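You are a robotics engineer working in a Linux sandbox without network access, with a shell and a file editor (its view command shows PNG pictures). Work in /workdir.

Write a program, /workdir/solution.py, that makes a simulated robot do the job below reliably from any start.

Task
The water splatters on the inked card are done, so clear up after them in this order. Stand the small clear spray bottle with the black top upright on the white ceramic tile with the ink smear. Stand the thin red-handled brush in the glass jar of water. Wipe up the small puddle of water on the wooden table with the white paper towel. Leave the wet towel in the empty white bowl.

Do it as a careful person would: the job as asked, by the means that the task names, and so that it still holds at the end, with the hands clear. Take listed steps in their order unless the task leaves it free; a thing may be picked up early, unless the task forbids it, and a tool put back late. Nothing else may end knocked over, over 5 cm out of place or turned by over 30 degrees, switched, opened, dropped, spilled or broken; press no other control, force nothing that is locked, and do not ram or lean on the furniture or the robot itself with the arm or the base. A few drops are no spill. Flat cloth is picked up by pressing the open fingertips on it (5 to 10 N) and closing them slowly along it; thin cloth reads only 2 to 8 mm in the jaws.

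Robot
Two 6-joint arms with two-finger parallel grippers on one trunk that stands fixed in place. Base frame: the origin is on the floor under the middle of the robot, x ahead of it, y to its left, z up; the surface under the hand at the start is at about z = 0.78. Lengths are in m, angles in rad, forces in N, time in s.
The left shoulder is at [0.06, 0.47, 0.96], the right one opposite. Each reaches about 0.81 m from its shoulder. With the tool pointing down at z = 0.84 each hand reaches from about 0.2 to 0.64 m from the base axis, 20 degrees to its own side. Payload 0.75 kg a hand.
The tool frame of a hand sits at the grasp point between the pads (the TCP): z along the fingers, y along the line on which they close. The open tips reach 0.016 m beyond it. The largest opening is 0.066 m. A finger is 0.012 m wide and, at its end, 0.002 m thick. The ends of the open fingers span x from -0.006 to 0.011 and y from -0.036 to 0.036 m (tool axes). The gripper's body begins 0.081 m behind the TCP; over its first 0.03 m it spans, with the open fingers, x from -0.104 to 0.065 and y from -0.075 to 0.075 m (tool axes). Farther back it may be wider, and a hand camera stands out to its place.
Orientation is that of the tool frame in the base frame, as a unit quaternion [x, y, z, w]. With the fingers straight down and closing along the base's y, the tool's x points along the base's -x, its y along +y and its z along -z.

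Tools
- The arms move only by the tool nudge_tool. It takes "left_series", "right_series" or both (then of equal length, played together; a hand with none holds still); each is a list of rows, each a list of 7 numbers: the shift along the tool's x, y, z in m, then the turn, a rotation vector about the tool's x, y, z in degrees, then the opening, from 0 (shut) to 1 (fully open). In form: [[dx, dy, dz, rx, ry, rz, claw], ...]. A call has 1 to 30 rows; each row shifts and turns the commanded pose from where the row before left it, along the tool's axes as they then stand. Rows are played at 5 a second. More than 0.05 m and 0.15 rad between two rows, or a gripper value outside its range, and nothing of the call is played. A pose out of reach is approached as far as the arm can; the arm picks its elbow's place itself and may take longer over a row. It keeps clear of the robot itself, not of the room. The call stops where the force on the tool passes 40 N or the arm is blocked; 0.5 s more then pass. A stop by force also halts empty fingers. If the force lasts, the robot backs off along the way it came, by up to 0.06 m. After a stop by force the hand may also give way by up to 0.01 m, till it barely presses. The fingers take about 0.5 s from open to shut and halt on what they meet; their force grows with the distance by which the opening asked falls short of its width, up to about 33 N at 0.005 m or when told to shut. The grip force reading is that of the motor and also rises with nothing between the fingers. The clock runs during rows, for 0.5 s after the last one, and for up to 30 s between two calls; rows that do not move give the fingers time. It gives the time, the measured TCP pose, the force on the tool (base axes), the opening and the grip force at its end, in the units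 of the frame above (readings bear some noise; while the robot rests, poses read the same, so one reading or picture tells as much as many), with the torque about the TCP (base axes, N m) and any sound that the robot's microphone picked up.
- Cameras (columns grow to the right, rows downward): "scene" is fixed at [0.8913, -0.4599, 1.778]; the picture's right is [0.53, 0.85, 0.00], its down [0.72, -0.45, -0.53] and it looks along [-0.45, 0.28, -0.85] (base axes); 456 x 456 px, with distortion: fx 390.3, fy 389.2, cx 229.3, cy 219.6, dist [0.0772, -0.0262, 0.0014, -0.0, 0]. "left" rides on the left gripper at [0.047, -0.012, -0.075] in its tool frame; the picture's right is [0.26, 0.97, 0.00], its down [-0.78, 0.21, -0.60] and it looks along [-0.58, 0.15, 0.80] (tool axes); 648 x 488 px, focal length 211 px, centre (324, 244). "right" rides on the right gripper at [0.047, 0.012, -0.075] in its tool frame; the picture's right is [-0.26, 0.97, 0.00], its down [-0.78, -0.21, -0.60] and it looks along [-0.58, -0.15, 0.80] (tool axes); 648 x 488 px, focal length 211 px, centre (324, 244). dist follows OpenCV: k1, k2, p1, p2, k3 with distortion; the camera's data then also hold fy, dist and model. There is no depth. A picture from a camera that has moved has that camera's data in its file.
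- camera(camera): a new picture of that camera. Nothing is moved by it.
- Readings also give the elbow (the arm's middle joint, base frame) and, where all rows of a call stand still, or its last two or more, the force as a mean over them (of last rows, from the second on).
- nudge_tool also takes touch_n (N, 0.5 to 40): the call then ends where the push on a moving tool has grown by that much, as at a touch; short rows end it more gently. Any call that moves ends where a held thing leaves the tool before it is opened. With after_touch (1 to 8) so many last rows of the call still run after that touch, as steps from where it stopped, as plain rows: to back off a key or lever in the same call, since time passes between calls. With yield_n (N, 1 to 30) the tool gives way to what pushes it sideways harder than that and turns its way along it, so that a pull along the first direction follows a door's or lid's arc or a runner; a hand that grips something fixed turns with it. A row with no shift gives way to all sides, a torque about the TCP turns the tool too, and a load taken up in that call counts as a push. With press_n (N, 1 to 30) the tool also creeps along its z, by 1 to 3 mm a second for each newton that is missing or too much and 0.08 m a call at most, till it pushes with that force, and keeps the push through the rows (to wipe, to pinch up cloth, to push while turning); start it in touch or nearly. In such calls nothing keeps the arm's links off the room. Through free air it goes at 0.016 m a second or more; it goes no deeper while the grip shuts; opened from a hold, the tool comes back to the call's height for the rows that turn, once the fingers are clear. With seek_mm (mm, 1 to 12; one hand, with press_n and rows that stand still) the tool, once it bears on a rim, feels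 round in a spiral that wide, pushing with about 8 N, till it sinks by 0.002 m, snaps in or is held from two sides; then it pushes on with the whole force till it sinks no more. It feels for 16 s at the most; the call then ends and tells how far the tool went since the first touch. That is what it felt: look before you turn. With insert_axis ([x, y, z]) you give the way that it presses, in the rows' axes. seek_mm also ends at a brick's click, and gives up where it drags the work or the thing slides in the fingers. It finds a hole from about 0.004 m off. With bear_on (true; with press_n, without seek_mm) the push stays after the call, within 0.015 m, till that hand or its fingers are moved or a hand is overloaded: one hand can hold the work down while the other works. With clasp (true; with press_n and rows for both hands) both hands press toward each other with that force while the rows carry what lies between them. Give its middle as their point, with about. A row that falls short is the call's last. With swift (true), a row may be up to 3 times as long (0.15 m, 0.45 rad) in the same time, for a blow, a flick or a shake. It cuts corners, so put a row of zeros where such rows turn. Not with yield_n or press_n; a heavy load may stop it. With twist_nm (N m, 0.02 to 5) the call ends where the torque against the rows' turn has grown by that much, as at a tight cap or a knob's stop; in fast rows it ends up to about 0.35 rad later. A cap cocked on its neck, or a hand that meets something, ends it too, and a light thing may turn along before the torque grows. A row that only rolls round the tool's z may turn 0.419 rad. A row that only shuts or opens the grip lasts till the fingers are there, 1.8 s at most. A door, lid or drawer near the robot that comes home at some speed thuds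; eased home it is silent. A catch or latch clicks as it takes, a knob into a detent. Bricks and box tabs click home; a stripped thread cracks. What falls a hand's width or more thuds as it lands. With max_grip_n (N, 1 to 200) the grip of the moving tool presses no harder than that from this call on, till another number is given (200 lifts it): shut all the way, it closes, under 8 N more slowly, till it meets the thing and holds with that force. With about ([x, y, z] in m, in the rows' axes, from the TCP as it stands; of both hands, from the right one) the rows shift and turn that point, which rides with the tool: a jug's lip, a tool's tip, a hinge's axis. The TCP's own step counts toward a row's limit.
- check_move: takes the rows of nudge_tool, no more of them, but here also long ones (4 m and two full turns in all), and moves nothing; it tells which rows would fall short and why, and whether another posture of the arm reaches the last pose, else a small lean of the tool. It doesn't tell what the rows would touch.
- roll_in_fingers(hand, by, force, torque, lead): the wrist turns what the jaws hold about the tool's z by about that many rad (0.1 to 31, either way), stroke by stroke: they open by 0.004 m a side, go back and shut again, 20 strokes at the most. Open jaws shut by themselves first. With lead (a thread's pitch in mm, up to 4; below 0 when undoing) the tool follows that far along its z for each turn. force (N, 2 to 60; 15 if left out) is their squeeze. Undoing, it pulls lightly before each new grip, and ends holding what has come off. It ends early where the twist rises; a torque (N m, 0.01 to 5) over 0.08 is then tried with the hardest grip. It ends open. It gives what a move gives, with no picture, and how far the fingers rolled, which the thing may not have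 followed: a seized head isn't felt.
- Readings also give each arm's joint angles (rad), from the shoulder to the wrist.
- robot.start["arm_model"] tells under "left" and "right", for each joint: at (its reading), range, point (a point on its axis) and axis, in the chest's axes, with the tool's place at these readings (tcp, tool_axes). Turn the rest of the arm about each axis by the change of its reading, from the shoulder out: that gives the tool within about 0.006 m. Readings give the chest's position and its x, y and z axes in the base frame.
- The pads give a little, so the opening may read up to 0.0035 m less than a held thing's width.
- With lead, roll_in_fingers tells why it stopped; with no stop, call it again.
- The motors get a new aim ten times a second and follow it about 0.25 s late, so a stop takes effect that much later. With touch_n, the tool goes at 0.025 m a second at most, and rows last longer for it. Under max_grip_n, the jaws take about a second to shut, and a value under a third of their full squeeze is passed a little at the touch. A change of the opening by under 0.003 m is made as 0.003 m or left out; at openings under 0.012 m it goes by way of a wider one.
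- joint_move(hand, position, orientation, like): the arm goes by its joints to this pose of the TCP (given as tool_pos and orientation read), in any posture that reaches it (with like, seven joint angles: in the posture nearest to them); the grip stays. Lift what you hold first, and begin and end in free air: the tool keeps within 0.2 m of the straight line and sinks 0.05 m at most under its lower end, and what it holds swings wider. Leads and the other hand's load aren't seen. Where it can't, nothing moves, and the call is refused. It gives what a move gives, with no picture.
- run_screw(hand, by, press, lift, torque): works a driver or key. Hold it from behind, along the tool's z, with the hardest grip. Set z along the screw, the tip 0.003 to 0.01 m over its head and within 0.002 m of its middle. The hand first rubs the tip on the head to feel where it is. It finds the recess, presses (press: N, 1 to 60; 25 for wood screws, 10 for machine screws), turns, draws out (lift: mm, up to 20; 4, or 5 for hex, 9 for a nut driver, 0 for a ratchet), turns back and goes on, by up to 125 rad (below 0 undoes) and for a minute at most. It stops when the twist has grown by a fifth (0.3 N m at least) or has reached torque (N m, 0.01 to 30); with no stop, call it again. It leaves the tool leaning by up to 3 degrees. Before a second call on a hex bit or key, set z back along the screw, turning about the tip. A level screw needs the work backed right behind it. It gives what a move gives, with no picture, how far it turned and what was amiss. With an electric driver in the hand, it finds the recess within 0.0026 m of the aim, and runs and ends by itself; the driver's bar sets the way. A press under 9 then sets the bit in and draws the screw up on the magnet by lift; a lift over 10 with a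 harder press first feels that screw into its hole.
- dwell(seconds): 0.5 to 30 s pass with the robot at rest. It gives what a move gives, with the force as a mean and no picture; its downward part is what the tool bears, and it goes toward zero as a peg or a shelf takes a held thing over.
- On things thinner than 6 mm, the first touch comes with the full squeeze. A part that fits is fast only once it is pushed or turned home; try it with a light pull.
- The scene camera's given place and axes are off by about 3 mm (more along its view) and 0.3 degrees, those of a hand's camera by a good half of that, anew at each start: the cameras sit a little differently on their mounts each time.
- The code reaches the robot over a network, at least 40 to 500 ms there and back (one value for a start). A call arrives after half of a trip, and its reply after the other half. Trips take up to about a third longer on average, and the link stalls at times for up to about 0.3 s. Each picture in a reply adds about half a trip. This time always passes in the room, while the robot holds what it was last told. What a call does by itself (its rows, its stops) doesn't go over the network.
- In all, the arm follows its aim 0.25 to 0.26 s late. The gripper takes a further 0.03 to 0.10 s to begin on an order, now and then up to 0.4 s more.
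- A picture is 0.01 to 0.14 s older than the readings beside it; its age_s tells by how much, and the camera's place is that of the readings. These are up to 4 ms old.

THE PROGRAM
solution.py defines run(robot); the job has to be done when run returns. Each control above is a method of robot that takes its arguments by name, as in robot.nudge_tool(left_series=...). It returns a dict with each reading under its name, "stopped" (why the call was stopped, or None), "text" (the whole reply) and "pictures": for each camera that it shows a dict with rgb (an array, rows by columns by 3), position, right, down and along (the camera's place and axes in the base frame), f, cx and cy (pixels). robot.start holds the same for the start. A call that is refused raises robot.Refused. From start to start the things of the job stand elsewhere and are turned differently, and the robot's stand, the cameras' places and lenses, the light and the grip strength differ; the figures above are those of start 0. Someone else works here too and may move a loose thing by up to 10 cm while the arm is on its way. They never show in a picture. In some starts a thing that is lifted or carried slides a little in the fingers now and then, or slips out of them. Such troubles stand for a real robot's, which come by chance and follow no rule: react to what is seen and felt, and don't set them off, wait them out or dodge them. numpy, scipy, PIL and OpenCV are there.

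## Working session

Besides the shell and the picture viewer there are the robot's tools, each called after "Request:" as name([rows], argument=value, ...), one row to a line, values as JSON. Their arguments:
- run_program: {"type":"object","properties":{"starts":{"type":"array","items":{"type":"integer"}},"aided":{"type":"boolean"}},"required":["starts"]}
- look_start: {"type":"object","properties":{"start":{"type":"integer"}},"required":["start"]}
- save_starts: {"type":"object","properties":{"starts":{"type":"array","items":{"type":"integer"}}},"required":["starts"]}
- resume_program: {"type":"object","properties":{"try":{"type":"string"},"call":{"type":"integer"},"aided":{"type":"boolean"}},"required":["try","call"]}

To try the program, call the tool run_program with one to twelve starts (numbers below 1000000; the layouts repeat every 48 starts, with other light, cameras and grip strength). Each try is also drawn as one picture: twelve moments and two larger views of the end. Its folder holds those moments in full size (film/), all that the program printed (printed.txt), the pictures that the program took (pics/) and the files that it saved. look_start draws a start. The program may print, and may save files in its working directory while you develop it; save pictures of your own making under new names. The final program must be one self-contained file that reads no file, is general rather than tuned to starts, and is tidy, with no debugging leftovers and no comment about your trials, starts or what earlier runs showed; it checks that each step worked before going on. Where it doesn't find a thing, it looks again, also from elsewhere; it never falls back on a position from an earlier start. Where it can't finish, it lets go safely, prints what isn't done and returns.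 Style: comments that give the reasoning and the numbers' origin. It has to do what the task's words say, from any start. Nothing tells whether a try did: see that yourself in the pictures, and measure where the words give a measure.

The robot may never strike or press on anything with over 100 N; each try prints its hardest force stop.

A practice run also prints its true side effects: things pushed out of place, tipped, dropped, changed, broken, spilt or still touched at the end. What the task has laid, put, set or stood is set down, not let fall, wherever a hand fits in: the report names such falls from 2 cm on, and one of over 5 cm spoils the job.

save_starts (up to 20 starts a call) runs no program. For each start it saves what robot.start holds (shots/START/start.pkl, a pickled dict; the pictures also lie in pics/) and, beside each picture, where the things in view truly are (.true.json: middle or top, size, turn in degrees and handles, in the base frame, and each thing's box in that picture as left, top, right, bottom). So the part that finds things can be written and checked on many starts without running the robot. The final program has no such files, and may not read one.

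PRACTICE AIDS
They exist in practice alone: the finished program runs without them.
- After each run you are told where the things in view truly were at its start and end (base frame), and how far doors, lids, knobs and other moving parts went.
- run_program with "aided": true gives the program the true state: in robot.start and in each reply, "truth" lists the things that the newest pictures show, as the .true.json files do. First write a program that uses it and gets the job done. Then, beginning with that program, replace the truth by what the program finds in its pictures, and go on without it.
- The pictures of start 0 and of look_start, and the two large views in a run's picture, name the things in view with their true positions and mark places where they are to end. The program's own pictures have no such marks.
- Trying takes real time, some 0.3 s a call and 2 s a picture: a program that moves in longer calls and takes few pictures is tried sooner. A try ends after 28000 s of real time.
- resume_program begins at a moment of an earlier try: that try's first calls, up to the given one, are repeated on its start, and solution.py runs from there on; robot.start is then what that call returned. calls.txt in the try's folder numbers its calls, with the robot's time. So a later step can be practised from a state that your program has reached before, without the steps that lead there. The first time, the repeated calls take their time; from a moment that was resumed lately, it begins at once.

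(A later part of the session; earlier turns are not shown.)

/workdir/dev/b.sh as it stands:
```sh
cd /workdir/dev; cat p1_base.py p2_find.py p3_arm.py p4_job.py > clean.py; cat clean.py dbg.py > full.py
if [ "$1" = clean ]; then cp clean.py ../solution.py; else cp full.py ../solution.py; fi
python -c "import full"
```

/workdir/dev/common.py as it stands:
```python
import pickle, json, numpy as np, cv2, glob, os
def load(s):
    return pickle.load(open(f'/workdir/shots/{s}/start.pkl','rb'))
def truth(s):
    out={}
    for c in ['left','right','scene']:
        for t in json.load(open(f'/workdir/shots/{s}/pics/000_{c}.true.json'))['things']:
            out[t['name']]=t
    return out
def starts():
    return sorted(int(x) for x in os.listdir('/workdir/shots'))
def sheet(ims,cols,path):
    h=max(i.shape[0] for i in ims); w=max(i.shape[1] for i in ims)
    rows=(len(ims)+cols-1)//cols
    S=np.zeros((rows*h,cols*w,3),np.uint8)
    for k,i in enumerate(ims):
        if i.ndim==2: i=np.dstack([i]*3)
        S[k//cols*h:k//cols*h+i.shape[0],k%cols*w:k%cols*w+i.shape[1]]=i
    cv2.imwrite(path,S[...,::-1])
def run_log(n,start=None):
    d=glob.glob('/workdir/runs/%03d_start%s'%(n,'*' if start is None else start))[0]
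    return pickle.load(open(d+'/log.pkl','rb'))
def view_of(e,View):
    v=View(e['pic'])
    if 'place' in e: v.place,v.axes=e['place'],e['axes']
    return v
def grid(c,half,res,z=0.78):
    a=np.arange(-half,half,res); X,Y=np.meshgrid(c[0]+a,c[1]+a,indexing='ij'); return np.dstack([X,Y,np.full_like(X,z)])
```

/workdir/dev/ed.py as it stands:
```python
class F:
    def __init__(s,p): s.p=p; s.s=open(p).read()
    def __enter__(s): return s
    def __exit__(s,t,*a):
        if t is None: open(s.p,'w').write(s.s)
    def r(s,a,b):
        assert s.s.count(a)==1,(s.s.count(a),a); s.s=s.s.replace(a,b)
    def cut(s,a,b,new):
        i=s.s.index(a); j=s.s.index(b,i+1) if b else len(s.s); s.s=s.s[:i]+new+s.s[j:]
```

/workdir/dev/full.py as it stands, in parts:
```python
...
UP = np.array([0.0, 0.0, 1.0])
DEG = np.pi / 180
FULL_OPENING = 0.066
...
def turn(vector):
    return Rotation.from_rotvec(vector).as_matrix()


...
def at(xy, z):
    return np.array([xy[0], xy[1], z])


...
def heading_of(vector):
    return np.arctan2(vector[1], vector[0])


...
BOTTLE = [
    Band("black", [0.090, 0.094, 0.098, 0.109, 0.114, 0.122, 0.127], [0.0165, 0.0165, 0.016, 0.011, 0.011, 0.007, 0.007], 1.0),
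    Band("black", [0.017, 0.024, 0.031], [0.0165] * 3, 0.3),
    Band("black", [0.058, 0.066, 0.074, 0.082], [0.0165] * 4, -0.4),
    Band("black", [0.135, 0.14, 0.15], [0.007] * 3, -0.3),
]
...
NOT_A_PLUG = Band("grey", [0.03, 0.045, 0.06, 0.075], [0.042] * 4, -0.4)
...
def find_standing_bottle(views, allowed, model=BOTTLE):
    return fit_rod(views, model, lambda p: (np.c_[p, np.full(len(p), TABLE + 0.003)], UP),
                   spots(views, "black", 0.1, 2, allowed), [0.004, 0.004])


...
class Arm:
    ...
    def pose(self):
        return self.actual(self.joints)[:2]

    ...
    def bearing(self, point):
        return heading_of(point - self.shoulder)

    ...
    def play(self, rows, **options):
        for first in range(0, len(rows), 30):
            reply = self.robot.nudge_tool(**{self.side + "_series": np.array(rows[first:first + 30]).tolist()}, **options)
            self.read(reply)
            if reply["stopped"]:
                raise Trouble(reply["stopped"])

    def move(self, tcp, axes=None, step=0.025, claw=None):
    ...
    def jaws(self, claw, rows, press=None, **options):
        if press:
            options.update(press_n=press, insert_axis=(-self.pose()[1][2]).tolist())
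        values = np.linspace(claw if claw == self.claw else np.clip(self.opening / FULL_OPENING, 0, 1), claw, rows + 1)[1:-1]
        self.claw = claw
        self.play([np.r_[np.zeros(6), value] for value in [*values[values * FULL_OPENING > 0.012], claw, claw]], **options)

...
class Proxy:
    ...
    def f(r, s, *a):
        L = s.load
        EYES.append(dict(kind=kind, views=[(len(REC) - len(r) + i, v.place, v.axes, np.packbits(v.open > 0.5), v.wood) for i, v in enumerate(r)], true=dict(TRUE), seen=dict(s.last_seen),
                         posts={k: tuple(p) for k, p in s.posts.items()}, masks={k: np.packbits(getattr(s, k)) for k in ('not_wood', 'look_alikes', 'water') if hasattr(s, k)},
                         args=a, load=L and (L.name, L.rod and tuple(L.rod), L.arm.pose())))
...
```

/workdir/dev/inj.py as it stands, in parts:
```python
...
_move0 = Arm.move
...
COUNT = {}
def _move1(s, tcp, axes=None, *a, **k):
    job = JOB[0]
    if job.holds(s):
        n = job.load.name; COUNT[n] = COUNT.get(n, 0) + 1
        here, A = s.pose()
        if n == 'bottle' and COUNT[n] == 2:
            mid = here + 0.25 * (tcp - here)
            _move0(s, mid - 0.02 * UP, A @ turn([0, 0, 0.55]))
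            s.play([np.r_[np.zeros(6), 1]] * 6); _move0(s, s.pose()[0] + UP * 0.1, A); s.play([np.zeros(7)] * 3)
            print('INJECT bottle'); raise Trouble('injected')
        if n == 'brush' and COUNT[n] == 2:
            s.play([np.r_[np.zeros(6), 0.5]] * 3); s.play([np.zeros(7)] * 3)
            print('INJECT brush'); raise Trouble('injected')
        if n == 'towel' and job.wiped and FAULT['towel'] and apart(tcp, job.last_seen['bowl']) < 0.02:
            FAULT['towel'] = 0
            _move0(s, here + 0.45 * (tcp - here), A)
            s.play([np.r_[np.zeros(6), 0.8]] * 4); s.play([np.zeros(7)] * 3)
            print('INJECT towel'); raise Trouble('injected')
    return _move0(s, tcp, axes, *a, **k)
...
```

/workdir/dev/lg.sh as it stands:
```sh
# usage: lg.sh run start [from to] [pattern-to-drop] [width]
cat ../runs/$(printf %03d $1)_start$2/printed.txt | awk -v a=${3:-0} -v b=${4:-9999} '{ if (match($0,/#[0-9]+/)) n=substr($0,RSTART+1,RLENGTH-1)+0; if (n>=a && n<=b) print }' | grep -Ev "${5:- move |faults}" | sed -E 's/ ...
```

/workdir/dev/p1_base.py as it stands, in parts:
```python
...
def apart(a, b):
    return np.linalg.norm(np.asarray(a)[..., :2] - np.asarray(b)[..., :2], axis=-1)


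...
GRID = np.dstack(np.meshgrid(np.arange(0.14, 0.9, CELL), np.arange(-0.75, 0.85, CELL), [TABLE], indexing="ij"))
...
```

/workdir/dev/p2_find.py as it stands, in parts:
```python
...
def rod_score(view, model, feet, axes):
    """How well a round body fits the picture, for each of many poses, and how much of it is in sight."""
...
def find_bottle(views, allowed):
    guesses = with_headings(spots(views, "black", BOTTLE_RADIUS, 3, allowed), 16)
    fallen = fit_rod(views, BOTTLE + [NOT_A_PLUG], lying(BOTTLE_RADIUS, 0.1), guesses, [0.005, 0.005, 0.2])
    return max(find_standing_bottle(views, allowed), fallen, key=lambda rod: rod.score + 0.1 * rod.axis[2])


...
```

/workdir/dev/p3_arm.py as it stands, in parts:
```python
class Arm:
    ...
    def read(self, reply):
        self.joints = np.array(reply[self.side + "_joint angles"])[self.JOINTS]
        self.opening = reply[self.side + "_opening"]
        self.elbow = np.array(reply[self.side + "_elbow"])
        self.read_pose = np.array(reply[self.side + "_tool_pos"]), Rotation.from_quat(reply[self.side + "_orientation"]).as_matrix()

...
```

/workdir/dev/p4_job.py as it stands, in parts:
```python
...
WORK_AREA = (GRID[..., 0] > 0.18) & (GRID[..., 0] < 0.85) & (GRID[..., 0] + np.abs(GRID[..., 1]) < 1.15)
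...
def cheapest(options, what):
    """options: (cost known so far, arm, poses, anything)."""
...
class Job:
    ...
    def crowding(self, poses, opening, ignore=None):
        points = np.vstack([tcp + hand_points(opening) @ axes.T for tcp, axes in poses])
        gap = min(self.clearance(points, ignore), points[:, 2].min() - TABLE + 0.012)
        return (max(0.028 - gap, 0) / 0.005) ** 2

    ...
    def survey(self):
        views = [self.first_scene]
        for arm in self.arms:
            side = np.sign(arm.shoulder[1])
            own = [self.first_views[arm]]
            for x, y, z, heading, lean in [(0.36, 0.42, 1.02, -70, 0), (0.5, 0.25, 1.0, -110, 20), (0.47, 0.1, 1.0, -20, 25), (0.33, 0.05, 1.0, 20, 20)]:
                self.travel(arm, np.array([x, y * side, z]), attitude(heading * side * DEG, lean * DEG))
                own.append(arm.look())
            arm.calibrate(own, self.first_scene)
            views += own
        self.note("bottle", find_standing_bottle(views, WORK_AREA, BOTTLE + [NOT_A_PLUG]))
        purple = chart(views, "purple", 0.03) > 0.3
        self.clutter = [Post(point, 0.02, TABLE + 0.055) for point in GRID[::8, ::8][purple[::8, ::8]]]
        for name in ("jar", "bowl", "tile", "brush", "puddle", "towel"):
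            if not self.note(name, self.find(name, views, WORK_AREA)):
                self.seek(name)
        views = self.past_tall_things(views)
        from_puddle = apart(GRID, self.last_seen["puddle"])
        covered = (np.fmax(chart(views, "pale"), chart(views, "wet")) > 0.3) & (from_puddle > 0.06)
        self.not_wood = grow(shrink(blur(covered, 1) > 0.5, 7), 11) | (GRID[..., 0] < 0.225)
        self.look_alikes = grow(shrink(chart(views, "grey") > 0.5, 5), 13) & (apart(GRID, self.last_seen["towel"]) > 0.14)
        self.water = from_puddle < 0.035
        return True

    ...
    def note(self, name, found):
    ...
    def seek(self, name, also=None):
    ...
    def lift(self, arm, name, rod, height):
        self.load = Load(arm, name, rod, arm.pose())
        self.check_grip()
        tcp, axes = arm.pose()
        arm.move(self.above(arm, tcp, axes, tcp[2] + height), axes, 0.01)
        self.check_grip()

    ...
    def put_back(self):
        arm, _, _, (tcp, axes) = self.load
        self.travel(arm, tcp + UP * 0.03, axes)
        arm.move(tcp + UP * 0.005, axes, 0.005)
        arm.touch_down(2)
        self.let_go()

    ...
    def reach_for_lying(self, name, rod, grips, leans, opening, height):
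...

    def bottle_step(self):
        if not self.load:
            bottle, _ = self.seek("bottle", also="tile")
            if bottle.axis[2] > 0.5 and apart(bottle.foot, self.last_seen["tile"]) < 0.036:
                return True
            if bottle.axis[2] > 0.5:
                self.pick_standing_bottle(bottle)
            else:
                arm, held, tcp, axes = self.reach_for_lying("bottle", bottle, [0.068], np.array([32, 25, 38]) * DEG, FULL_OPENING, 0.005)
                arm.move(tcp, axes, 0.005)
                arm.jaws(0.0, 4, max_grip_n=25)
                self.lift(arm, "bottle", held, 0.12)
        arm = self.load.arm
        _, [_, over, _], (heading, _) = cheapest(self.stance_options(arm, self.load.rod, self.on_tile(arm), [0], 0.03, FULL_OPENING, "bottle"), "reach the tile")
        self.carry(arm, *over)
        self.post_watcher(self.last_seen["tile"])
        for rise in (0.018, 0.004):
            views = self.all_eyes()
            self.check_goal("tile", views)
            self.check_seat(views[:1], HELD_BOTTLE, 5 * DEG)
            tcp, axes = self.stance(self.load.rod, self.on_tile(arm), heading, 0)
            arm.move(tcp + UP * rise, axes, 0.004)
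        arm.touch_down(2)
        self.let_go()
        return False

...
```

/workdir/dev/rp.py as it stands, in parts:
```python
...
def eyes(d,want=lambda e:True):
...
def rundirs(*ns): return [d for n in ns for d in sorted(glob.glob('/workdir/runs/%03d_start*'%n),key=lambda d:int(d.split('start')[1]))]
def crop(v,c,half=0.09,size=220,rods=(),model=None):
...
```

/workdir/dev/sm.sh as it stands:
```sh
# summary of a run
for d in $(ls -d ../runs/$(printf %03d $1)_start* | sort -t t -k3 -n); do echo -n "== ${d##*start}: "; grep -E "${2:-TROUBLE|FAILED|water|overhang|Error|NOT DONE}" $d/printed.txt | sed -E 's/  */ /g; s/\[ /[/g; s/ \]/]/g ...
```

```bash
cd /workdir/dev && sh sm.sh 17 "TROUBLE|INJECT|overhang|Error|NOT DONE"; for s in 25 26 35; do echo == $s; sh lg.sh 17 $s 32 72 " move |faults|jaws \(1|still|note tile" 120 | head -24; done
```

```text
== 25: INJECT bottle|TROUBLE injected|INJECT brush|TROUBLE injected|INJECT towel|TROUBLE injected| overhang 13.187| overhang 0.0|
== 26: INJECT bottle|TROUBLE injected|TROUBLE no safe way to grasp the bottle|TROUBLE no safe way to grasp the bottle|TROUBLE no safe way to grasp the bottle|TROUBLE no safe way to grasp the bottle|TROUBLE no safe way to grasp the bottle|TROUBLE no safe way to grasp the bottle|NOT DONE: stand the bottle on the tile|NOT DONE: stand the brush in the jar|NOT DONE: wipe up the puddle|NOT DONE: leave the towel in the bowl|
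== 27: INJECT bottle|TROUBLE injected|INJECT brush|TROUBLE injected|INJECT towel|TROUBLE injected| overhang 0.0|
== 28: INJECT bottle|TROUBLE injected|INJECT brush|TROUBLE injected|INJECT towel|TROUBLE injected| overhang 0.0|
== 35: INJECT bottle|TROUBLE injected|TROUBLE no safe way to grasp the bottle|TROUBLE no safe way to grasp the bottle|TROUBLE no safe way to grasp the bottle|TROUBLE no safe way to grasp the bottle|TROUBLE no safe way to grasp the bottle|TROUBLE no safe way to grasp the bottle|NOT DONE: stand the bottle on the tile|NOT DONE: stand the brush in the jar|NOT DONE: wipe up the puddle|NOT DONE: leave the towel in the bowl|
== 25
INJECT bottle
TROUBLE injected
#36 108s r jaws (.0 2)  [.43 -.198 .976] q[.9 .2 1.8 -.8 1 1.7] F[3 1 -8] o.0000
 #40 note bottle True .886 [.438 -.171 .78] [0 0 1] TRUE [.434 -.16 .831] tilt 0
 #43 refind bottle 1.01 c [.438 -.17 .832] d [-0 1 -3] ang .0 tilt 0 TRUE [.434 -.16 .831] tilt 0
 #45 refind bottle .91 c [.441 -.17 .83] d [4 -0 -2] ang .0 tilt 0 TRUE [.434 -.16 .831] tilt 0
 #47 refind bottle .91 c [.439 -.17 .833] d [-3 0 3] ang .0 tilt 0 TRUE [.434 -.16 .831] tilt 0
#49 133s r jaws (.0 4)  [.436 -.169 .855] q[.9 .4 2 -1.2 .6 2] F[6 8 -2] o.0302
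 #55 refind brush .94 c [.658 -.307 .903] d [-1 -0 1] ang 3.4 tilt 4 TRUE [.302 -.371 .784] tilt 0
 INHAND bottle [12 4 19] belief [16 0 16] tilt 1
 #59 refind brush .94 c [.656 -.304 .89] d [-2 0 2] ang 4.0 tilt 4 TRUE [.302 -.371 .784] tilt 0
 INHAND bottle [14 5 18] belief [16 0 16] tilt 0
#61 153s r jaws (.0 4)  [.653 -.304 .865] q[.4 .7 1.5 -.8 .5 1.3] F[3 2 5] o.0302
#62 155s r jaws (.0 4)  [.653 -.304 .86] q[.4 .7 1.5 -.9 .5 1.3] F[3 3 6] o.0302
#63 156s r jaws (.0 4)  [.653 -.304 .86] q[.4 .7 1.5 -.9 .5 1.3] F[-5 -1 8] o.0302
#64 159s r jaws (.9575757575757575 5)  [.653 -.304 .855] q[.4 .7 1.5 -.9 .5 1.3] F[-10 -5 3] o.0632
 #70 note bottle True .608 [.658 -.306 .78] [0 0 1] TRUE [.654 -.293 .838] tilt 0
== 26
INJECT bottle
TROUBLE injected
#38 105s r jaws (.0 2)  [.482 -.082 .978] q[.9 .3 1.6 -.7 .6 .9] F[1 2 -8] o.0000
 #42 note bottle True .571 [.562 -.008 .78] [.901 .434 0] TRUE [.541 -.012 .799] tilt 90
TROUBLE no safe way to grasp the bottle
 #47 note bottle True .604 [.563 -.009 .78] [.894 .448 0] TRUE [.541 -.012 .799] tilt 90
TROUBLE no safe way to grasp the bottle
 #52 note bottle True .611 [.562 -.009 .78] [.892 .453 0] TRUE [.541 -.012 .799] tilt 90
TROUBLE no safe way to grasp the bottle
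 #57 note bottle True .626 [.562 -.007 .78] [.898 .44 0] TRUE [.541 -.012 .799] tilt 90
TROUBLE no safe way to grasp the bottle
 #62 note bottle True .608 [.562 -.008 .78] [.899 .438 0] TRUE [.541 -.012 .799] tilt 90
TROUBLE no safe way to grasp the bottle
 #67 note bottle True .626 [.562 -.008 .78] [.889 .459 0] TRUE [.541 -.012 .799] tilt 90
TROUBLE no safe way to grasp the bottle
NOT DONE: stand the bottle on the tile
NOT DONE: stand the brush in the jar
NOT DONE: wipe up the puddle
NOT DONE: leave the towel in the bowl
cpu 47 calls 71
 
== 35
INJECT bottle
TROUBLE injected
#37 96s r jaws (.0 2)  [.486 -.027 .979] q[.9 .5 1.4 -.5 .6 .7] F[5 5 -5] o.0000
 #41 note bottle False .465 [.486 -.027 .78] [-.876 -.483 0] TRUE [.588 .012 .799] tilt 90
 #44 note bottle False .476 [.486 -.027 .78] [-.863 -.505 0] TRUE [.588 .012 .799] tilt 90
 #47 note bottle True .556 [.61 .009 .78] [.975 -.221 0] TRUE [.588 .012 .799] tilt 90
TROUBLE no safe way to grasp the bottle
 #53 note bottle True .542 [.608 .006 .78] [.986 -.169 0] TRUE [.588 .012 .799] tilt 90
TROUBLE no safe way to grasp the bottle
 #58 note bottle True .545 [.609 .007 .78] [.986 -.167 0] TRUE [.588 .012 .799] tilt 90
TROUBLE no safe way to grasp the bottle
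 #63 note bottle False .455 [.609 .007 .78] [-.805 .594 0] TRUE [.588 .012 .799] tilt 90
 #67 note bottle True .581 [.609 .006 .78] [.982 -.191 0] TRUE [.588 .012 .799] tilt 90
TROUBLE no safe way to grasp the bottle
```

```bash
cd /workdir/dev && python - <<'E'
from ed import F
with F('p4_job.py') as f:
    f.r("""            else:
                arm, held, tcp, axes = self.reach_for_lying("bottle", bottle, [0.068], np.array([32, 25, 38]) * DEG, FULL_OPENING, 0.005)
                arm.move(tcp, axes, 0.005)
                arm.jaws(0.0, 4, max_grip_n=25)
                self.lift(arm, "bottle", held, 0.12)
        arm = self.load.arm
""","""            else:
                self.pick_lying_bottle(bottle)
        if self.load.rod.axis[2] > -0.2:
            self.turn_bottle_round()
            return False
        arm = self.load.arm
""")
    f.r("""    def bottle_step(self):
""","""    def pick_lying_bottle(self, bottle):
        leans = np.array([32, 25, 38, 5, -10, -25]) * DEG
        arm, held, tcp, axes = self.reach_for_lying("bottle", bottle, [0.068], leans, FULL_OPENING, 0.007)
        arm.move(tcp, axes, 0.005)
        arm.jaws(0.0, 4, max_grip_n=25)
        self.lift(arm, "bottle", held, 0.12)

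    def turn_bottle_round(self):
        arm, _, held, (tcp, axes) = self.load
        spot, options = at(self.bottle_home, tcp[2]), []
        for swing in np.array([110, -110, 130, -130, 150, -150]) * DEG:
            poses = [(spot, turn(UP * (arm.bearing(spot) + swing - heading_of(axes @ held.axis))) @ axes)]
            options.append((self.crowding(poses, FULL_OPENING, "bottle") + 3 * np.cos(swing), arm, poses, None))
        self.load = self.load._replace(origin=cheapest(options, "turn the bottle round")[1][0])
        self.put_back()

    def bottle_step(self):
""")
    f.r("""        self.note("bottle", find_standing_bottle(views, WORK_AREA, BOTTLE + [NOT_A_PLUG]))
""","""        if not self.note("bottle", find_standing_bottle(views, WORK_AREA, BOTTLE + [NOT_A_PLUG])):
            self.seek("bottle")
        self.bottle_home = self.last_seen["bottle"]
""")
with F('inj.py') as f:
    f.cut("            mid = here","            print('INJECT bottle')","""            k = int(abs(job.robot.start['left_force'][0] * 1000 + job.last_seen['jar'][1] * 400)) % 4
            mid = here + 0.1 * (tcp - here)
            tip = [A[:, 1] * 0.6, -A[:, 1] * 0.6, np.cross(UP, A[:, 1]) * 0.65, -np.cross(UP, A[:, 1]) * 0.65][k]
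            for sg in (1, -1):
                try: _move0(s, mid - 0.03 * UP, turn(tip * sg) @ A); break
                except Trouble: pass
            s.play([np.r_[np.zeros(6), 1]] * 2); _move0(s, s.pose()[0] + UP * 0.08 - 0.05 * s.pose()[1][:, 2], claw=1.0); s.jaws(0.0, 2)
""")
    f.r("if n == 'brush' and COUNT[n] == 2","if 0")
    f.s+="\nJob.brush_step = Job.wipe_step = Job.bowl_step = lambda s: True\n"
E
sh b.sh; cat full.py inj.py > ../solution.py
```

```text
(no output)
```

Request:
run_program(starts=[26,35,36,38,42,43], aided=true)

```text
start 26: the program ran to its end; ended at 219 s after 97 calls; force stops 0; side effects: mister tipped; mister was dropped, not set down; mister bottle was let fall 6 cm into its place; picture: runs/018_start26/film.png
truly, at the start (base frame, m): mister bottle middle [0.42, -0.05, 0.831], turned -90.0 degrees; palette tile middle [0.613, -0.156, 0.783], turned 18.0 degrees; round brush middle [0.4, -0.167, 0.784], turned -141.0 degrees; water jar middle [0.429, -0.339, 0.823], turned 122.0 degrees; paper towel middle [0.62, 0.046, 0.784], its own corners [[0.525, 0.124, 0.785], [0.512, -0.013, 0.784], [0.716, -0.032, 0.785], [0.729, 0.105, 0.787]], 100% lying open; water dish middle [0.368, 0.372, 0.803], turned -67.0 degrees; spray button middle [0.42, -0.05, 0.904], slid to -0.0 (shut 0.0, open 0.006); spray top middle [0.42, -0.05, 0.843], turned -90.0 degrees; heat tool switch middle [0.65, -0.28, 0.834], slid to 0.0 (shut 0.0, open 0.012); heat tool middle [0.687, -0.28, 0.805], turned -90.0 degrees
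truly, at the end (base frame, m): mister bottle middle [0.369, -0.062, 0.796], turned -120.0 degrees; palette tile middle [0.613, -0.156, 0.783], turned 18.0 degrees; round brush middle [0.4, -0.167, 0.784], turned -141.0 degrees; water jar middle [0.429, -0.339, 0.823], turned 122.0 degrees; paper towel middle [0.62, 0.046, 0.784], its own corners [[0.525, 0.124, 0.785], [0.512, -0.013, 0.784], [0.716, -0.032, 0.785], [0.729, 0.105, 0.787]], 100% lying open; water dish middle [0.368, 0.372, 0.803], turned -67.0 degrees; spray button middle [0.306, -0.026, 0.796], slid to -0.0 (shut 0.0, open 0.006); spray top middle [0.359, -0.056, 0.796], turned -120.0 degrees
truly, parts that move: spray button slides from 0 (shut) to 6 (open) mm: -0 at the start, -0 to -0 on the way, -0 at the end; heat tool switch slides from 0 (shut) to 12 (open) mm: 0 at the start, 0 to 0 on the way, 0 at the end

start 35: the program ran to its end; ended at 163 s after 81 calls; force stops 0; side effects: mister tipped; picture: runs/018_start35/film.png
truly, at the start (base frame, m): mister bottle middle [0.42, 0.0, 0.831], turned -90.0 degrees; palette tile middle [0.639, -0.112, 0.783], turned 91.0 degrees; round brush middle [0.308, -0.371, 0.784], turned -52.0 degrees; water jar middle [0.354, -0.147, 0.823], turned 100.0 degrees; paper towel middle [0.62, 0.096, 0.784], its own corners [[0.525, 0.174, 0.785], [0.512, 0.037, 0.784], [0.716, 0.018, 0.785], [0.729, 0.155, 0.787]], 100% lying open; water dish middle [0.366, 0.453, 0.803], turned 76.0 degrees; spray button middle [0.42, 0.0, 0.904], slid to -0.0 (shut 0.0, open 0.006); spray top middle [0.42, 0.0, 0.843], turned -90.0 degrees; heat tool switch middle [0.65, -0.23, 0.834], slid to 0.0 (shut 0.0, open 0.012); heat tool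 middle [0.687, -0.23, 0.805], turned -90.0 degrees
truly, at the end (base frame, m): mister bottle middle [0.464, -0.004, 0.798], turned -59.0 degrees; palette tile middle [0.639, -0.112, 0.783], turned 91.0 degrees; round brush middle [0.308, -0.371, 0.784], turned -52.0 degrees; water jar middle [0.354, -0.147, 0.823], turned 100.0 degrees; paper towel middle [0.62, 0.096, 0.784], its own corners [[0.525, 0.174, 0.785], [0.512, 0.037, 0.784], [0.716, 0.018, 0.785], [0.729, 0.155, 0.787]], 100% lying open; water dish middle [0.366, 0.453, 0.803], turned 76.0 degrees
truly, parts that move: spray button slides from 0 (shut) to 6 (open) mm: -0 at the start, -0 to -0 on the way, -0 at the end; heat tool switch slides from 0 (shut) to 12 (open) mm: 0 at the start, 0 to 0 on the way, 0 at the end

start 36: the program ran to its end; ended at 175 s after 77 calls; force stops 0; side effects: none; picture: runs/018_start36/film.png
truly, at the start (base frame, m): mister bottle middle [0.42, -0.05, 0.831], turned -90.0 degrees; palette tile middle [0.738, -0.119, 0.783], turned 12.0 degrees; round brush middle [0.299, -0.248, 0.784], turned -51.0 degrees; water jar middle [0.435, -0.32, 0.823], turned 85.0 degrees; paper towel middle [0.62, 0.046, 0.784], its own corners [[0.525, 0.124, 0.785], [0.512, -0.013, 0.784], [0.716, -0.033, 0.785], [0.729, 0.104, 0.787]], 100% lying open; water dish middle [0.345, 0.451, 0.803], turned -138.0 degrees; spray button middle [0.42, -0.05, 0.904], slid to -0.0 (shut 0.0, open 0.006); spray top middle [0.42, -0.05, 0.843], turned -90.0 degrees
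truly, at the end (base frame, m): mister bottle middle [0.726, -0.124, 0.838], turned -69.0 degrees; palette tile middle [0.738, -0.119, 0.783], turned 12.0 degrees; round brush middle [0.299, -0.248, 0.784], turned -51.0 degrees; water jar middle [0.435, -0.32, 0.823], turned 85.0 degrees; paper towel middle [0.62, 0.046, 0.784], its own corners [[0.525, 0.124, 0.785], [0.512, -0.013, 0.784], [0.716, -0.033, 0.785], [0.729, 0.104, 0.787]], 100% lying open; water dish middle [0.345, 0.451, 0.803], turned -138.0 degrees
truly, parts that move: spray button slides from 0 (shut) to 6 (open) mm: -0 at the start, -0 to -0 on the way, -0 at the end; heat tool switch slides from 0 (shut) to 12 (open) mm: 0 at the start, 0 to 0 on the way, 0 at the end; embossing press lever turns from -18 (shut) to 0 (open) degrees: -18 at the start, -18 to -18 on the way, -18 at the end

start 38: the program ran to its end; ended at 159 s after 73 calls; force stops 0; side effects: none; picture: runs/018_start38/film.png
truly, at the start (base frame, m): mister bottle middle [0.42, -0.2, 0.831], turned -90.0 degrees; palette tile middle [0.554, -0.27, 0.783], turned 77.0 degrees; round brush middle [0.317, -0.324, 0.784], turned -50.0 degrees; water jar middle [0.429, -0.383, 0.823], turned -77.0 degrees; paper towel middle [0.62, -0.104, 0.784], its own corners [[0.525, -0.026, 0.785], [0.512, -0.163, 0.784], [0.716, -0.182, 0.785], [0.729, -0.045, 0.787]], 100% lying open; water dish middle [0.297, 0.222, 0.803], turned 36.0 degrees; spray button middle [0.42, -0.2, 0.904], slid to -0.0 (shut 0.0, open 0.006); spray top middle [0.42, -0.2, 0.843], turned -90.0 degrees; card offcut middle [0.566, 0.237, 0.783], its own corners [[0.578, 0.281, 0.783], [0.522, 0.225, 0.783], [0.554, 0.193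, 0.783], [0.61, 0.25, 0.783]], 100% lying open
truly, at the end (base frame, m): mister bottle middle [0.551, -0.266, 0.838], turned 66.0 degrees; palette tile middle [0.554, -0.27, 0.783], turned 77.0 degrees; round brush middle [0.317, -0.324, 0.784], turned -50.0 degrees; water jar middle [0.429, -0.383, 0.823], turned -77.0 degrees; paper towel middle [0.62, -0.104, 0.784], its own corners [[0.525, -0.026, 0.785], [0.512, -0.163, 0.784], [0.716, -0.182, 0.785], [0.729, -0.045, 0.787]], 100% lying open; water dish middle [0.297, 0.222, 0.803], turned 36.0 degrees; spray button middle [0.551, -0.266, 0.911], slid to -0.0 (shut 0.0, open 0.006); spray top middle [0.551, -0.266, 0.85], turned 66.0 degrees
truly, parts that move: spray button slides from 0 (shut) to 6 (open) mm: -0 at the start, -0 to -0 on the way, -0 at the end; heat tool switch slides from 0 (shut) to 12 (open) mm: 0 at the start, 0 to 0 on the way, 0 at the end; embossing press lever turns from -18 (shut) to 0 (open) degrees: -18 at the start, -18 to -18 on the way, -18 at the end

start 42: the program ran to its end; ended at 167 s after 74 calls; force stops 0; side effects: none; picture: runs/018_start42/film.png
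truly, at the start (base frame, m): mister bottle middle [0.42, -0.2, 0.831], turned -90.0 degrees; palette tile middle [0.665, -0.275, 0.783], turned -92.0 degrees; round brush middle [0.274, -0.347, 0.784], turned 86.0 degrees; water jar middle [0.483, -0.317, 0.823], turned -25.0 degrees; paper towel middle [0.62, -0.104, 0.784], its own corners [[0.525, -0.026, 0.785], [0.512, -0.163, 0.784], [0.716, -0.182, 0.785], [0.729, -0.045, 0.787]], 100% lying open; water dish middle [0.398, 0.155, 0.803], turned 96.0 degrees; spray button middle [0.42, -0.2, 0.904], slid to -0.0 (shut 0.0, open 0.006); spray top middle [0.42, -0.2, 0.843], turned -90.0 degrees; heat tool switch middle [0.65, -0.43, 0.834], slid to 0.0 (shut 0.0, open 0.012)
truly, at the end (base frame, m): mister bottle middle [0.663, -0.265, 0.838], turned -119.0 degrees; palette tile middle [0.665, -0.275, 0.783], turned -92.0 degrees; round brush middle [0.274, -0.347, 0.784], turned 86.0 degrees; water jar middle [0.483, -0.317, 0.823], turned -25.0 degrees; paper towel middle [0.62, -0.104, 0.784], its own corners [[0.525, -0.026, 0.785], [0.512, -0.163, 0.784], [0.716, -0.182, 0.785], [0.729, -0.045, 0.787]], 100% lying open; water dish middle [0.398, 0.155, 0.803], turned 96.0 degrees
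truly, parts that move: spray button slides from 0 (shut) to 6 (open) mm: -0 at the start, -0 to -0 on the way, -0 at the end; heat tool switch slides from 0 (shut) to 12 (open) mm: 0 at the start, 0 to 0 on the way, 0 at the end; embossing press lever turns from -18 (shut) to 0 (open) degrees: -18 at the start, -18 to -18 on the way, -18 at the end

start 43: the program ran to its end; ended at 165 s after 74 calls; force stops 0; side effects: none; picture: runs/018_start43/film.png
truly, at the start (base frame, m): mister bottle middle [0.42, 0.0, 0.831], turned -90.0 degrees; palette tile middle [0.579, -0.106, 0.783], turned -106.0 degrees; round brush middle [0.277, -0.325, 0.784], turned 127.0 degrees; water jar middle [0.42, -0.127, 0.823], turned 68.0 degrees; paper towel middle [0.62, 0.096, 0.784], its own corners [[0.525, 0.174, 0.785], [0.512, 0.037, 0.784], [0.716, 0.018, 0.785], [0.729, 0.155, 0.787]], 100% lying open; water dish middle [0.357, 0.486, 0.803], turned 150.0 degrees; spray button middle [0.42, 0.0, 0.904], slid to -0.0 (shut 0.0, open 0.006); spray top middle [0.42, 0.0, 0.843], turned -90.0 degrees; heat tool switch middle [0.65, -0.23, 0.834], slid to 0.0 (shut 0.0, open 0.012); heat tool middle [0.687, -0.23, 0.805], turned -90.0 degrees
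truly, at the end (base frame, m): mister bottle middle [0.575, -0.091, 0.838], turned 98.0 degrees; palette tile middle [0.579, -0.106, 0.783], turned -106.0 degrees; round brush middle [0.277, -0.325, 0.784], turned 127.0 degrees; water jar middle [0.42, -0.127, 0.823], turned 68.0 degrees; paper towel middle [0.62, 0.096, 0.784], its own corners [[0.525, 0.174, 0.785], [0.512, 0.037, 0.784], [0.716, 0.018, 0.785], [0.729, 0.155, 0.787]], 100% lying open; water dish middle [0.357, 0.486, 0.803], turned 150.0 degrees
truly, parts that move: spray button slides from 0 (shut) to 6 (open) mm: -0 at the start, -0 to -0 on the way, -0 at the end; heat tool switch slides from 0 (shut) to 12 (open) mm: 0 at the start, 0 to 0 on the way, 0 at the end; embossing press lever turns from -18 (shut) to 0 (open) degrees: -18 at the start, -18 to -18 on the way, -18 at the end
```

```bash
cd /workdir/dev && for s in 36 38 42 43; do echo == $s; sed -n '/INJECT/,$p' ../runs/018_start$s/printed.txt | grep -m1 "note bottle" | sed -E 's/  */ /g' | cut -c1-130; done; for s in 26 35; do echo == $s; sh lg.sh 18 $s 36 100 " move |faults|jaws \(1|still|note tile|NOT DONE" 120 | head -32; done
```

```text
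== 36
 #43 note bottle True 0.960 [ 0.487 -0.104 0.78 ] [ 0.89 -0.457 0. ] TRUE [0.474, -0.09, 0.796] yaw -116.0 tilt 90 z [0.78, 0.813]
== 38
 #42 note bottle True 0.787 [ 0.404 -0.219 0.78 ] [-0.985 -0.172 0. ] TRUE [0.416, -0.215, 0.796] yaw -80.0 tilt 90 z [0.78, 0.813
== 42
 #41 note bottle True 0.905 [ 0.43 -0.266 0.78 ] [-0.446 -0.895 0. ] TRUE [0.44, -0.249, 0.796] yaw 154.0 tilt 90 z [0.78, 0.813]
== 43
 #42 note bottle True 0.654 [0.445 0.042 0.78 ] [0.93 0.368 0. ] TRUE [0.436, 0.03, 0.796] yaw 116.0 tilt 90 z [0.773, 0.82]
== 26
#36 104s r jaws (.0 2)  [.411 -.058 .978] q[1.2 .5 1.5 -1.1 1.1 .9] F[3 2 -6] o.0000
 #40 note bottle True .827 [.39 -.073 .78] [-.911 .412 0] TRUE [.395 -.076 .796] tilt 90
 #44 refind bottle .86 c [.404 -.078 .796] d [1 -2 0] ang 2.0 tilt 90 TRUE [.395 -.076 .796] tilt 90
 #46 refind bottle .85 c [.403 -.078 .796] d [-1 0 0] ang .6 tilt 90 TRUE [.395 -.076 .796] tilt 90
 #48 refind bottle .79 c [.402 -.079 .796] d [-1 -2 0] ang .4 tilt 90 TRUE [.395 -.076 .796] tilt 90
#50 131s l jaws (.0 4)  [.377 -.07 .802] q[1.2 .8 1.2 -.5 .7 -2.2] F[-2 1 3] o.0299
TROUBLE stopped in row 12 (left hand): the held thing left the tool; the commanded pose is now the measured one
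#52 136s l jaws (.0 2)  [.375 -.069 .911] q[1.2 .7 1.1 -.4 .9 -2.3] F[-2 3 0] o.0000
 #59 note bottle True .872 [.361 -.053 .78] [-.881 .473 0] TRUE [.368 -.059 .796] tilt 90
 #63 refind bottle .91 c [.376 -.063 .796] d [1 -6 0] ang 2.9 tilt 90 TRUE [.368 -.059 .796] tilt 90
 #65 refind bottle .86 c [.374 -.061 .796] d [-1 2 0] ang .1 tilt 90 TRUE [.368 -.059 .796] tilt 90
 #67 refind bottle .84 c [.374 -.062 .796] d [-0 -1 0] ang .2 tilt 90 TRUE [.368 -.059 .796] tilt 90
#69 172s l jaws (.0 4)  [.35 -.05 .802] q[1.2 .7 1.4 -.6 .6 -2.1] F[-2 6 4] o.0299
TROUBLE no safe way to reach the tile
#71 176s l jaws (.0 2)  [.349 -.049 .923] q[1.2 .6 1.3 -.4 .8 -2.3] F[0 0 -9] o.0299
TROUBLE no safe way to reach the tile
#74 180s l jaws (.0 2)  [.35 -.05 .924] q[1.2 .6 1.3 -.4 .8 -2.3] F[0 -3 -8] o.0299
TROUBLE no safe way to reach the tile
#77 184s l jaws (.0 2)  [.35 -.049 .925] q[1.2 .6 1.3 -.4 .8 -2.3] F[3 -10 -5] o.0299
TROUBLE no safe way to reach the tile
#80 187s l jaws (.0 2)  [.351 -.05 .926] q[1.2 .6 1.3 -.4 .8 -2.3] F[3 -9 -4] o.0299
TROUBLE no safe way to reach the tile
#83 191s l jaws (.0 2)  [.351 -.05 .928] q[1.2 .6 1.3 -.4 .8 -2.3] F[4 -10 -5] o.0299
#90 201s l jaws (.0 4)  [.351 -.05 .803] q[1.2 .7 1.4 -.6 .6 -2.1] F[1 -3 5] o.0299
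#91 202s l jaws (.0 4)  [.351 -.051 .802] q[1.2 .7 1.4 -.6 .6 -2.1] F[0 -2 6] o.0299
#92 203s l jaws (.0 4)  [.351 -.051 .801] q[1.2 .7 1.4 -.6 .6 -2.1] F[-2 3 8] o.0299
#93 204s l jaws (.0 4)  [.352 -.051 .801] q[1.2 .7 1.4 -.6 .6 -2.1] F[-3 5 8] o.0299
#94 207s l jaws (.953030303030303 5)  [.352 -.051 .801] q[1.2 .7 1.4 -.6 .6 -2.1] F[1 -4 0] o.0626
cpu 54 calls 98
 
== 35
#36 99s r jaws (.0 2)  [.445 -.015 .992] q[.9 1 .2 -0 1.8 .4] F[-5 -8 0] o.0000
INJECT bottle
TROUBLE injected
#38 101s r jaws (.0 2)  [.445 -.015 .993] q[.9 1 .2 -0 1.8 .4] F[-4 -6 0] o.0000
 #41 note bottle True .780 [.488 .001 .78] [.849 .529 0] TRUE [.465 -.004 .798] tilt 88
 #45 refind bottle .93 c [.473 -.007 .796] d [-5 1 0] ang 2.1 tilt 90 TRUE [.465 -.004 .798] tilt 88
 #47 refind bottle .92 c [.476 -.004 .796] d [3 3 0] ang .1 tilt 90 TRUE [.465 -.004 .798] tilt 88
 #49 refind bottle .88 c [.473 -.007 .796] d [-3 -3 0] ang .2 tilt 90 TRUE [.465 -.004 .798] tilt 88
#51 121s l jaws (.0 4)  [.492 .019 .816] q[.6 1.1 .8 .6 1.2 .9] F[12 -8 1] o.0274
TROUBLE no safe way to reach the tile
#53 125s l jaws (.0 2)  [.46 .044 .936] q[.6 .7 1 .6 1.3 .9] F[22 -17 -2] o.0274
TROUBLE no safe way to reach the tile
#56 128s l jaws (.0 2)  [.46 .044 .936] q[.6 .7 1 .6 1.3 .9] F[17 -14 -3] o.0274
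TROUBLE no safe way to reach the tile
#59 131s l jaws (.0 2)  [.459 .044 .936] q[.6 .7 1 .6 1.3 .9] F[14 -10 -3] o.0274
TROUBLE no safe way to reach the tile
#62 134s l jaws (.0 2)  [.459 .044 .937] q[.6 .7 1 .6 1.3 .9] F[13 -11 -3] o.0274
TROUBLE no safe way to reach the tile
#65 137s l jaws (.0 2)  [.459 .044 .938] q[.6 .7 1 .6 1.3 .9] F[12 -9 -2] o.0274
TROUBLE no safe way to reach the tile
#68 140s l jaws (.0 2)  [.459 .044 .939] q[.6 .7 1 .6 1.3 .9] F[11 -7 -4] o.0274
#75 150s l jaws (.0 4)  [.491 .019 .816] q[.6 1.1 .8 .6 1.2 .9] F[1 0 4] o.0274
#76 151s l jaws (.0 4)  [.491 .019 .814] q[.6 1.1 .8 .6 1.2 .9] F[1 1 6] o.0274
#77 152s l jaws (.0 4)  [.492 .019 .815] q[.6 1.1 .8 .6 1.2 .9] F[0 0 7] o.0274
#78 155s l jaws (.9151515151515152 5)  [.492 .019 .814] q[.6 1.1 .8 .6 1.2 .8] F[16 -11 0] o.0600
cpu 49 calls 82
 
```

```bash
cd /workdir/dev && python - <<'E'
import glob,re
import numpy as np
S={}
for d in sorted(glob.glob('../runs/01[3-8]_start*')):
    L=open(d+'/printed.txt').read().split('\n'); last={}; first={}
    for l in L:
        m=re.search(r'#(\d+) note (\w+) (True|False) ([-\d.]+)',l)
        if m:
            if m[3]=='False': print(d[-11:],l.strip()[:60])
            last[m[2]]=float(m[4]); first.setdefault(m[2],float(m[4]))
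    for k in last: S.setdefault(k+' last',[]).append((last[k],d[8:].replace('_start',':')))
    for k in first: S.setdefault(k+' first',[]).append((first[k],d[8:].replace('_start',':')))
for k in sorted(S): v=sorted(S[k]); print(k,v[:5],'median',v[len(v)//2][0])
E
```

```text
/013_start0 #21 note tile False 0.000 [ 0.715 -0.295  0.78 ]  TRUE [0.71
/013_start0 #48 note tile False 0.192 [ 0.715 -0.295  0.78 ]  TRUE [0.71
/013_start3 #21 note tile False 0.000 [ 0.675 -0.29   0.78 ]  TRUE [0.67
/013_start3 #48 note tile False 0.458 [ 0.675 -0.29   0.78 ]  TRUE [0.67
/013_start4 #21 note tile False 0.000 [ 0.67 -0.11  0.78]  TRUE [0.671, 
/013_start4 #48 note tile False 0.245 [ 0.67 -0.11  0.78]  TRUE [0.671, 
/013_start4 #51 note jar False 0.016 [ 0.478 -0.16   0.78 ]  TRUE [0.476
/013_start4 #65 note jar False 0.010 [ 0.478 -0.16   0.78 ]  TRUE [0.476
/013_start6 #50 note tile False 0.417 [0.57  0.007 0.78 ]  TRUE [0.571, 
014_start10 #21 note tile False 0.000 [ 0.658 -0.1    0.78 ]  TRUE [0.65
014_start11 #21 note tile False 0.000 [ 0.66 -0.1   0.78]  TRUE [0.656, 
014_start11 #35 note tile False 0.000 [ 0.66 -0.1   0.78]  TRUE [0.656, 
014_start11 #49 note tile False 0.000 [ 0.66 -0.1   0.78]  TRUE [0.656, 
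014_start11 #65 note tile False 0.000 [ 0.66 -0.1   0.78]  TRUE [0.656, 
014_start11 #79 note tile False 0.000 [ 0.66 -0.1   0.78]  TRUE [0.656, 
014_start11 #94 note tile False 0.000 [ 0.66 -0.1   0.78]  TRUE [0.656, 
014_start11 #110 note jar False 0.144 [ 0.388 -0.13   0.78 ]  TRUE [0.38
014_start11 #126 note jar False 0.142 [ 0.388 -0.13   0.78 ]  TRUE [0.38
014_start11 #142 note jar False 0.153 [ 0.388 -0.13   0.78 ]  TRUE [0.38
014_start11 #158 note jar False 0.145 [ 0.388 -0.13   0.78 ]  TRUE [0.38
014_start11 #174 note jar False 0.146 [ 0.388 -0.13   0.78 ]  TRUE [0.38
014_start11 #190 note jar False 0.145 [ 0.388 -0.13   0.78 ]  TRUE [0.38
014_start12 #21 note tile False 0.000 [ 0.725 -0.103  0.78 ]  TRUE [0.72
014_start12 #53 note jar False 0.109 [ 0.378 -0.113  0.78 ]  TRUE [0.375
014_start12 #87 note jar False 0.496 [ 0.378 -0.113  0.78 ]  TRUE [0.375
014_start14 #22 note tile False 0.000 [ 0.625 -0.053  0.78 ]  TRUE [0.63
014_start14 #49 note tile False 0.353 [ 0.625 -0.053  0.78 ]  TRUE [0.63
014_start14 #52 note jar False 0.208 [ 0.473 -0.075  0.78 ]  TRUE [0.479
014_start14 #66 note jar False 0.221 [ 0.473 -0.075  0.78 ]  TRUE [0.479
014_start15 #21 note tile False 0.000 [ 0.685 -0.293  0.78 ]  TRUE [0.69
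014_start15 #48 note tile False 0.321 [ 0.685 -0.293  0.78 ]  TRUE [0.69
014_start21 #22 note tile False 0.252 [ 0.63  -0.063  0.78 ]  TRUE [0.63
014_start23 #21 note tile False 0.000 [ 0.713 -0.283  0.78 ]  TRUE [0.71
/014_start7 #21 note tile False 0.000 [ 0.67  -0.115  0.78 ]  TRUE [0.67
/014_start7 #38 note tile False 0.000 [ 0.67  -0.115  0.78 ]  TRUE [0.67
/014_start7 #116 note jar False 0.490 [ 0.34  -0.115  0.78 ]  TRUE [0.34
/014_start8 #49 note tile False 0.377 [ 0.568 -0.038  0.78 ]  TRUE [0.57
/014_start9 #77 note tile False 0.349 [ 0.61  -0.043  0.78 ]  TRUE [0.61
/014_start9 #80 note jar False 0.110 [ 0.343 -0.008  0.78 ]  TRUE [0.352
015_start17 #43 note tile False 0.223 [ 0.668 -0.095  0.78 ]  TRUE [0.66
016_start40 #18 note jar False 0.496 None  TRUE [0.437, -0.186, 0.823] y
017_start35 #41 note bottle False 0.465 [ 0.486 -0.027  0.78 ] [-0.876 -
017_start35 #44 note bottle False 0.476 [ 0.486 -0.027  0.78 ] [-0.863 -
017_start35 #63 note bottle False 0.455 [0.609 0.007 0.78 ] [-0.805  0.5
017_start35 #73 note bottle False 0.429 [0.609 0.006 0.78 ] [-0.839  0.5
017_start35 #77 note bottle False 0.494 [0.609 0.006 0.78 ] [-0.868 -0.4
017_start35 #81 note bottle False 0.484 [0.609 0.006 0.78 ] [-0.774 -0.6
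bottle first [(0.764, '016:44'), (0.77, '018:38'), (0.779, '013:0'), (0.779, '018:36'), (0.78, '016:37')] median 0.829
bottle last [(0.542, '017:35'), (0.555, '016:33'), (0.608, '017:25'), (0.626, '017:26'), (0.64, '014:16')] median 0.76
bowl first [(0.625, '016:32'), (0.632, '016:29'), (0.634, '015:17'), (0.646, '013:0'), (0.65, '016:44')] median 0.706
bowl last [(0.673, '018:26'), (0.674, '017:26'), (0.693, '018:36'), (0.716, '018:43'), (0.719, '018:42')] median 0.825
brush first [(0.51, '017:28'), (0.54, '014:12'), (0.594, '015:24'), (0.6, '016:32'), (0.631, '014:8')] median 0.808
brush last [(0.606, '014:9'), (0.657, '015:11'), (0.663, '016:11'), (0.676, '014:15'), (0.684, '016:39')] median 0.797
jar first [(0.496, '016:40'), (0.509, '017:28'), (0.516, '015:24'), (0.516, '018:36'), (0.525, '015:18')] median 0.565
jar last [(0.145, '014:11'), (0.49, '014:7'), (0.496, '014:12'), (0.516, '018:36'), (0.522, '014:21')] median 0.569
puddle first [(1.019, '014:7'), (1.026, '016:37'), (1.03, '015:18'), (1.045, '014:11'), (1.045, '018:43')] median 1.116
puddle last [(1.019, '014:7'), (1.026, '016:37'), (1.03, '015:18'), (1.045, '014:11'), (1.045, '018:43')] median 1.116
tile first [(0.779, '015:18'), (0.783, '017:25'), (0.787, '014:15'), (0.8, '014:14'), (0.801, '016:41')] median 0.854
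tile last [(0.0, '014:11'), (0.192, '013:0'), (0.245, '013:4'), (0.321, '014:15'), (0.349, '014:9')] median 0.83
towel first [(0.025, '013:6'), (0.025, '014:10'), (0.025, '016:29'), (0.026, '013:0'), (0.026, '013:3')] median 0.026
towel last [(0.006, '014:10'), (0.006, '014:11'), (0.006, '017:28'), (0.007, '013:6'), (0.007, '014:16')] median 0.009
```

```bash
cd /workdir/dev && cat > m1.py <<'E'
from rp import *
ims=[]
for d in rundirs(15,16):
    out=[]
    for e in eyes(d,lambda e:e['kind']=='over' and 'tile' in e['seen'] and 'bottle' in e['seen'] and apart(e['args'][0],e['seen']['tile'])<0.04 and apart(e['seen']['bottle'],e['seen']['tile'])<0.04):
        p=e['args'][0]; vs=e['views']; al=WORK_AREA&(apart(GRID,p)<0.2)
        a=find_standing_bottle(vs,al); b=find_bottle(vs,al&(apart(GRID,p)>0.06))
        each=[rod_score(v,BOTTLE,a.foot[None],a.axis[None]) for v in vs]
        h=find_standing_bottle(vs[:1],al&(apart(GRID,p)<0.04))
        out.append('true %.2f (hand %.2f scene %.2f/%.1f; hand alone %.2f) false %.2f up %d'%(a.score,each[0][0][0],each[1][0][0],each[1][1][0],h.score,b.score,b.axis[2]))
        if a.score<0.68: ims+=[crop(v,a.foot+0.06*UP,0.1,220,[a],BOTTLE) for v in vs]
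    print(d[-11:],out)
sheet(ims,8,'a.png')
E
time python m1.py
```

```text
015_start11 []
015_start17 ['true 0.90 (hand 0.88 scene 0.92/1.0; hand alone 0.97) false 0.43 up 0']
015_start18 ['true 0.81 (hand 0.87 scene 0.75/1.0; hand alone 0.95) false 0.35 up 0']
015_start19 ['true 0.81 (hand 0.81 scene 0.81/1.0; hand alone 0.98) false 0.30 up 1']
015_start20 ['true 0.71 (hand 0.88 scene 0.54/1.0; hand alone 0.97) false 0.35 up 0']
015_start21 ['true 0.73 (hand 0.85 scene 0.60/1.0; hand alone 0.95) false 0.42 up 0']
015_start22 ['true 0.79 (hand 0.91 scene 0.68/1.0; hand alone 0.97) false 0.37 up 0']
015_start24 ['true 0.76 (hand 0.90 scene 0.61/1.0; hand alone 0.97) false 0.33 up 1']
016_start11 ['true 0.69 (hand 0.72 scene 0.66/1.0; hand alone 0.94) false 0.28 up 0']
016_start29 ['true 0.80 (hand 0.86 scene 0.74/1.0; hand alone 0.97) false 0.46 up 0']
016_start30 ['true 0.76 (hand 0.94 scene 0.58/1.0; hand alone 0.96) false 0.37 up 0']
016_start31 ['true 0.73 (hand 0.83 scene 0.63/1.0; hand alone 0.95) false 0.38 up 1']
016_start32 ['true 0.75 (hand 0.80 scene 0.69/1.0; hand alone 0.96) false 0.38 up 0']
016_start33 ['true 0.56 (hand 0.83 scene 0.28/1.0; hand alone 0.94) false 0.47 up 0']
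016_start34 ['true 0.77 (hand 0.84 scene 0.69/1.0; hand alone 0.89) false 0.43 up 0']
016_start37 ['true 0.82 (hand 0.73 scene 0.90/1.0; hand alone 0.94) false 0.66 up 0']
016_start39 ['true 0.80 (hand 0.89 scene 0.71/1.0; hand alone 0.98) false 0.47 up 0']
016_start40 ['true 0.74 (hand 0.89 scene 0.60/1.0; hand alone 0.93) false 0.46 up 0']
016_start41 ['true 0.70 (hand 0.88 scene 0.52/1.0; hand alone 0.96) false 0.36 up 0']
016_start44 ['true 0.83 (hand 0.81 scene 0.85/1.0; hand alone 0.94) false 0.27 up 1']
real	0m11.879s
user	0m11.867s
sys	0m0.140s
```

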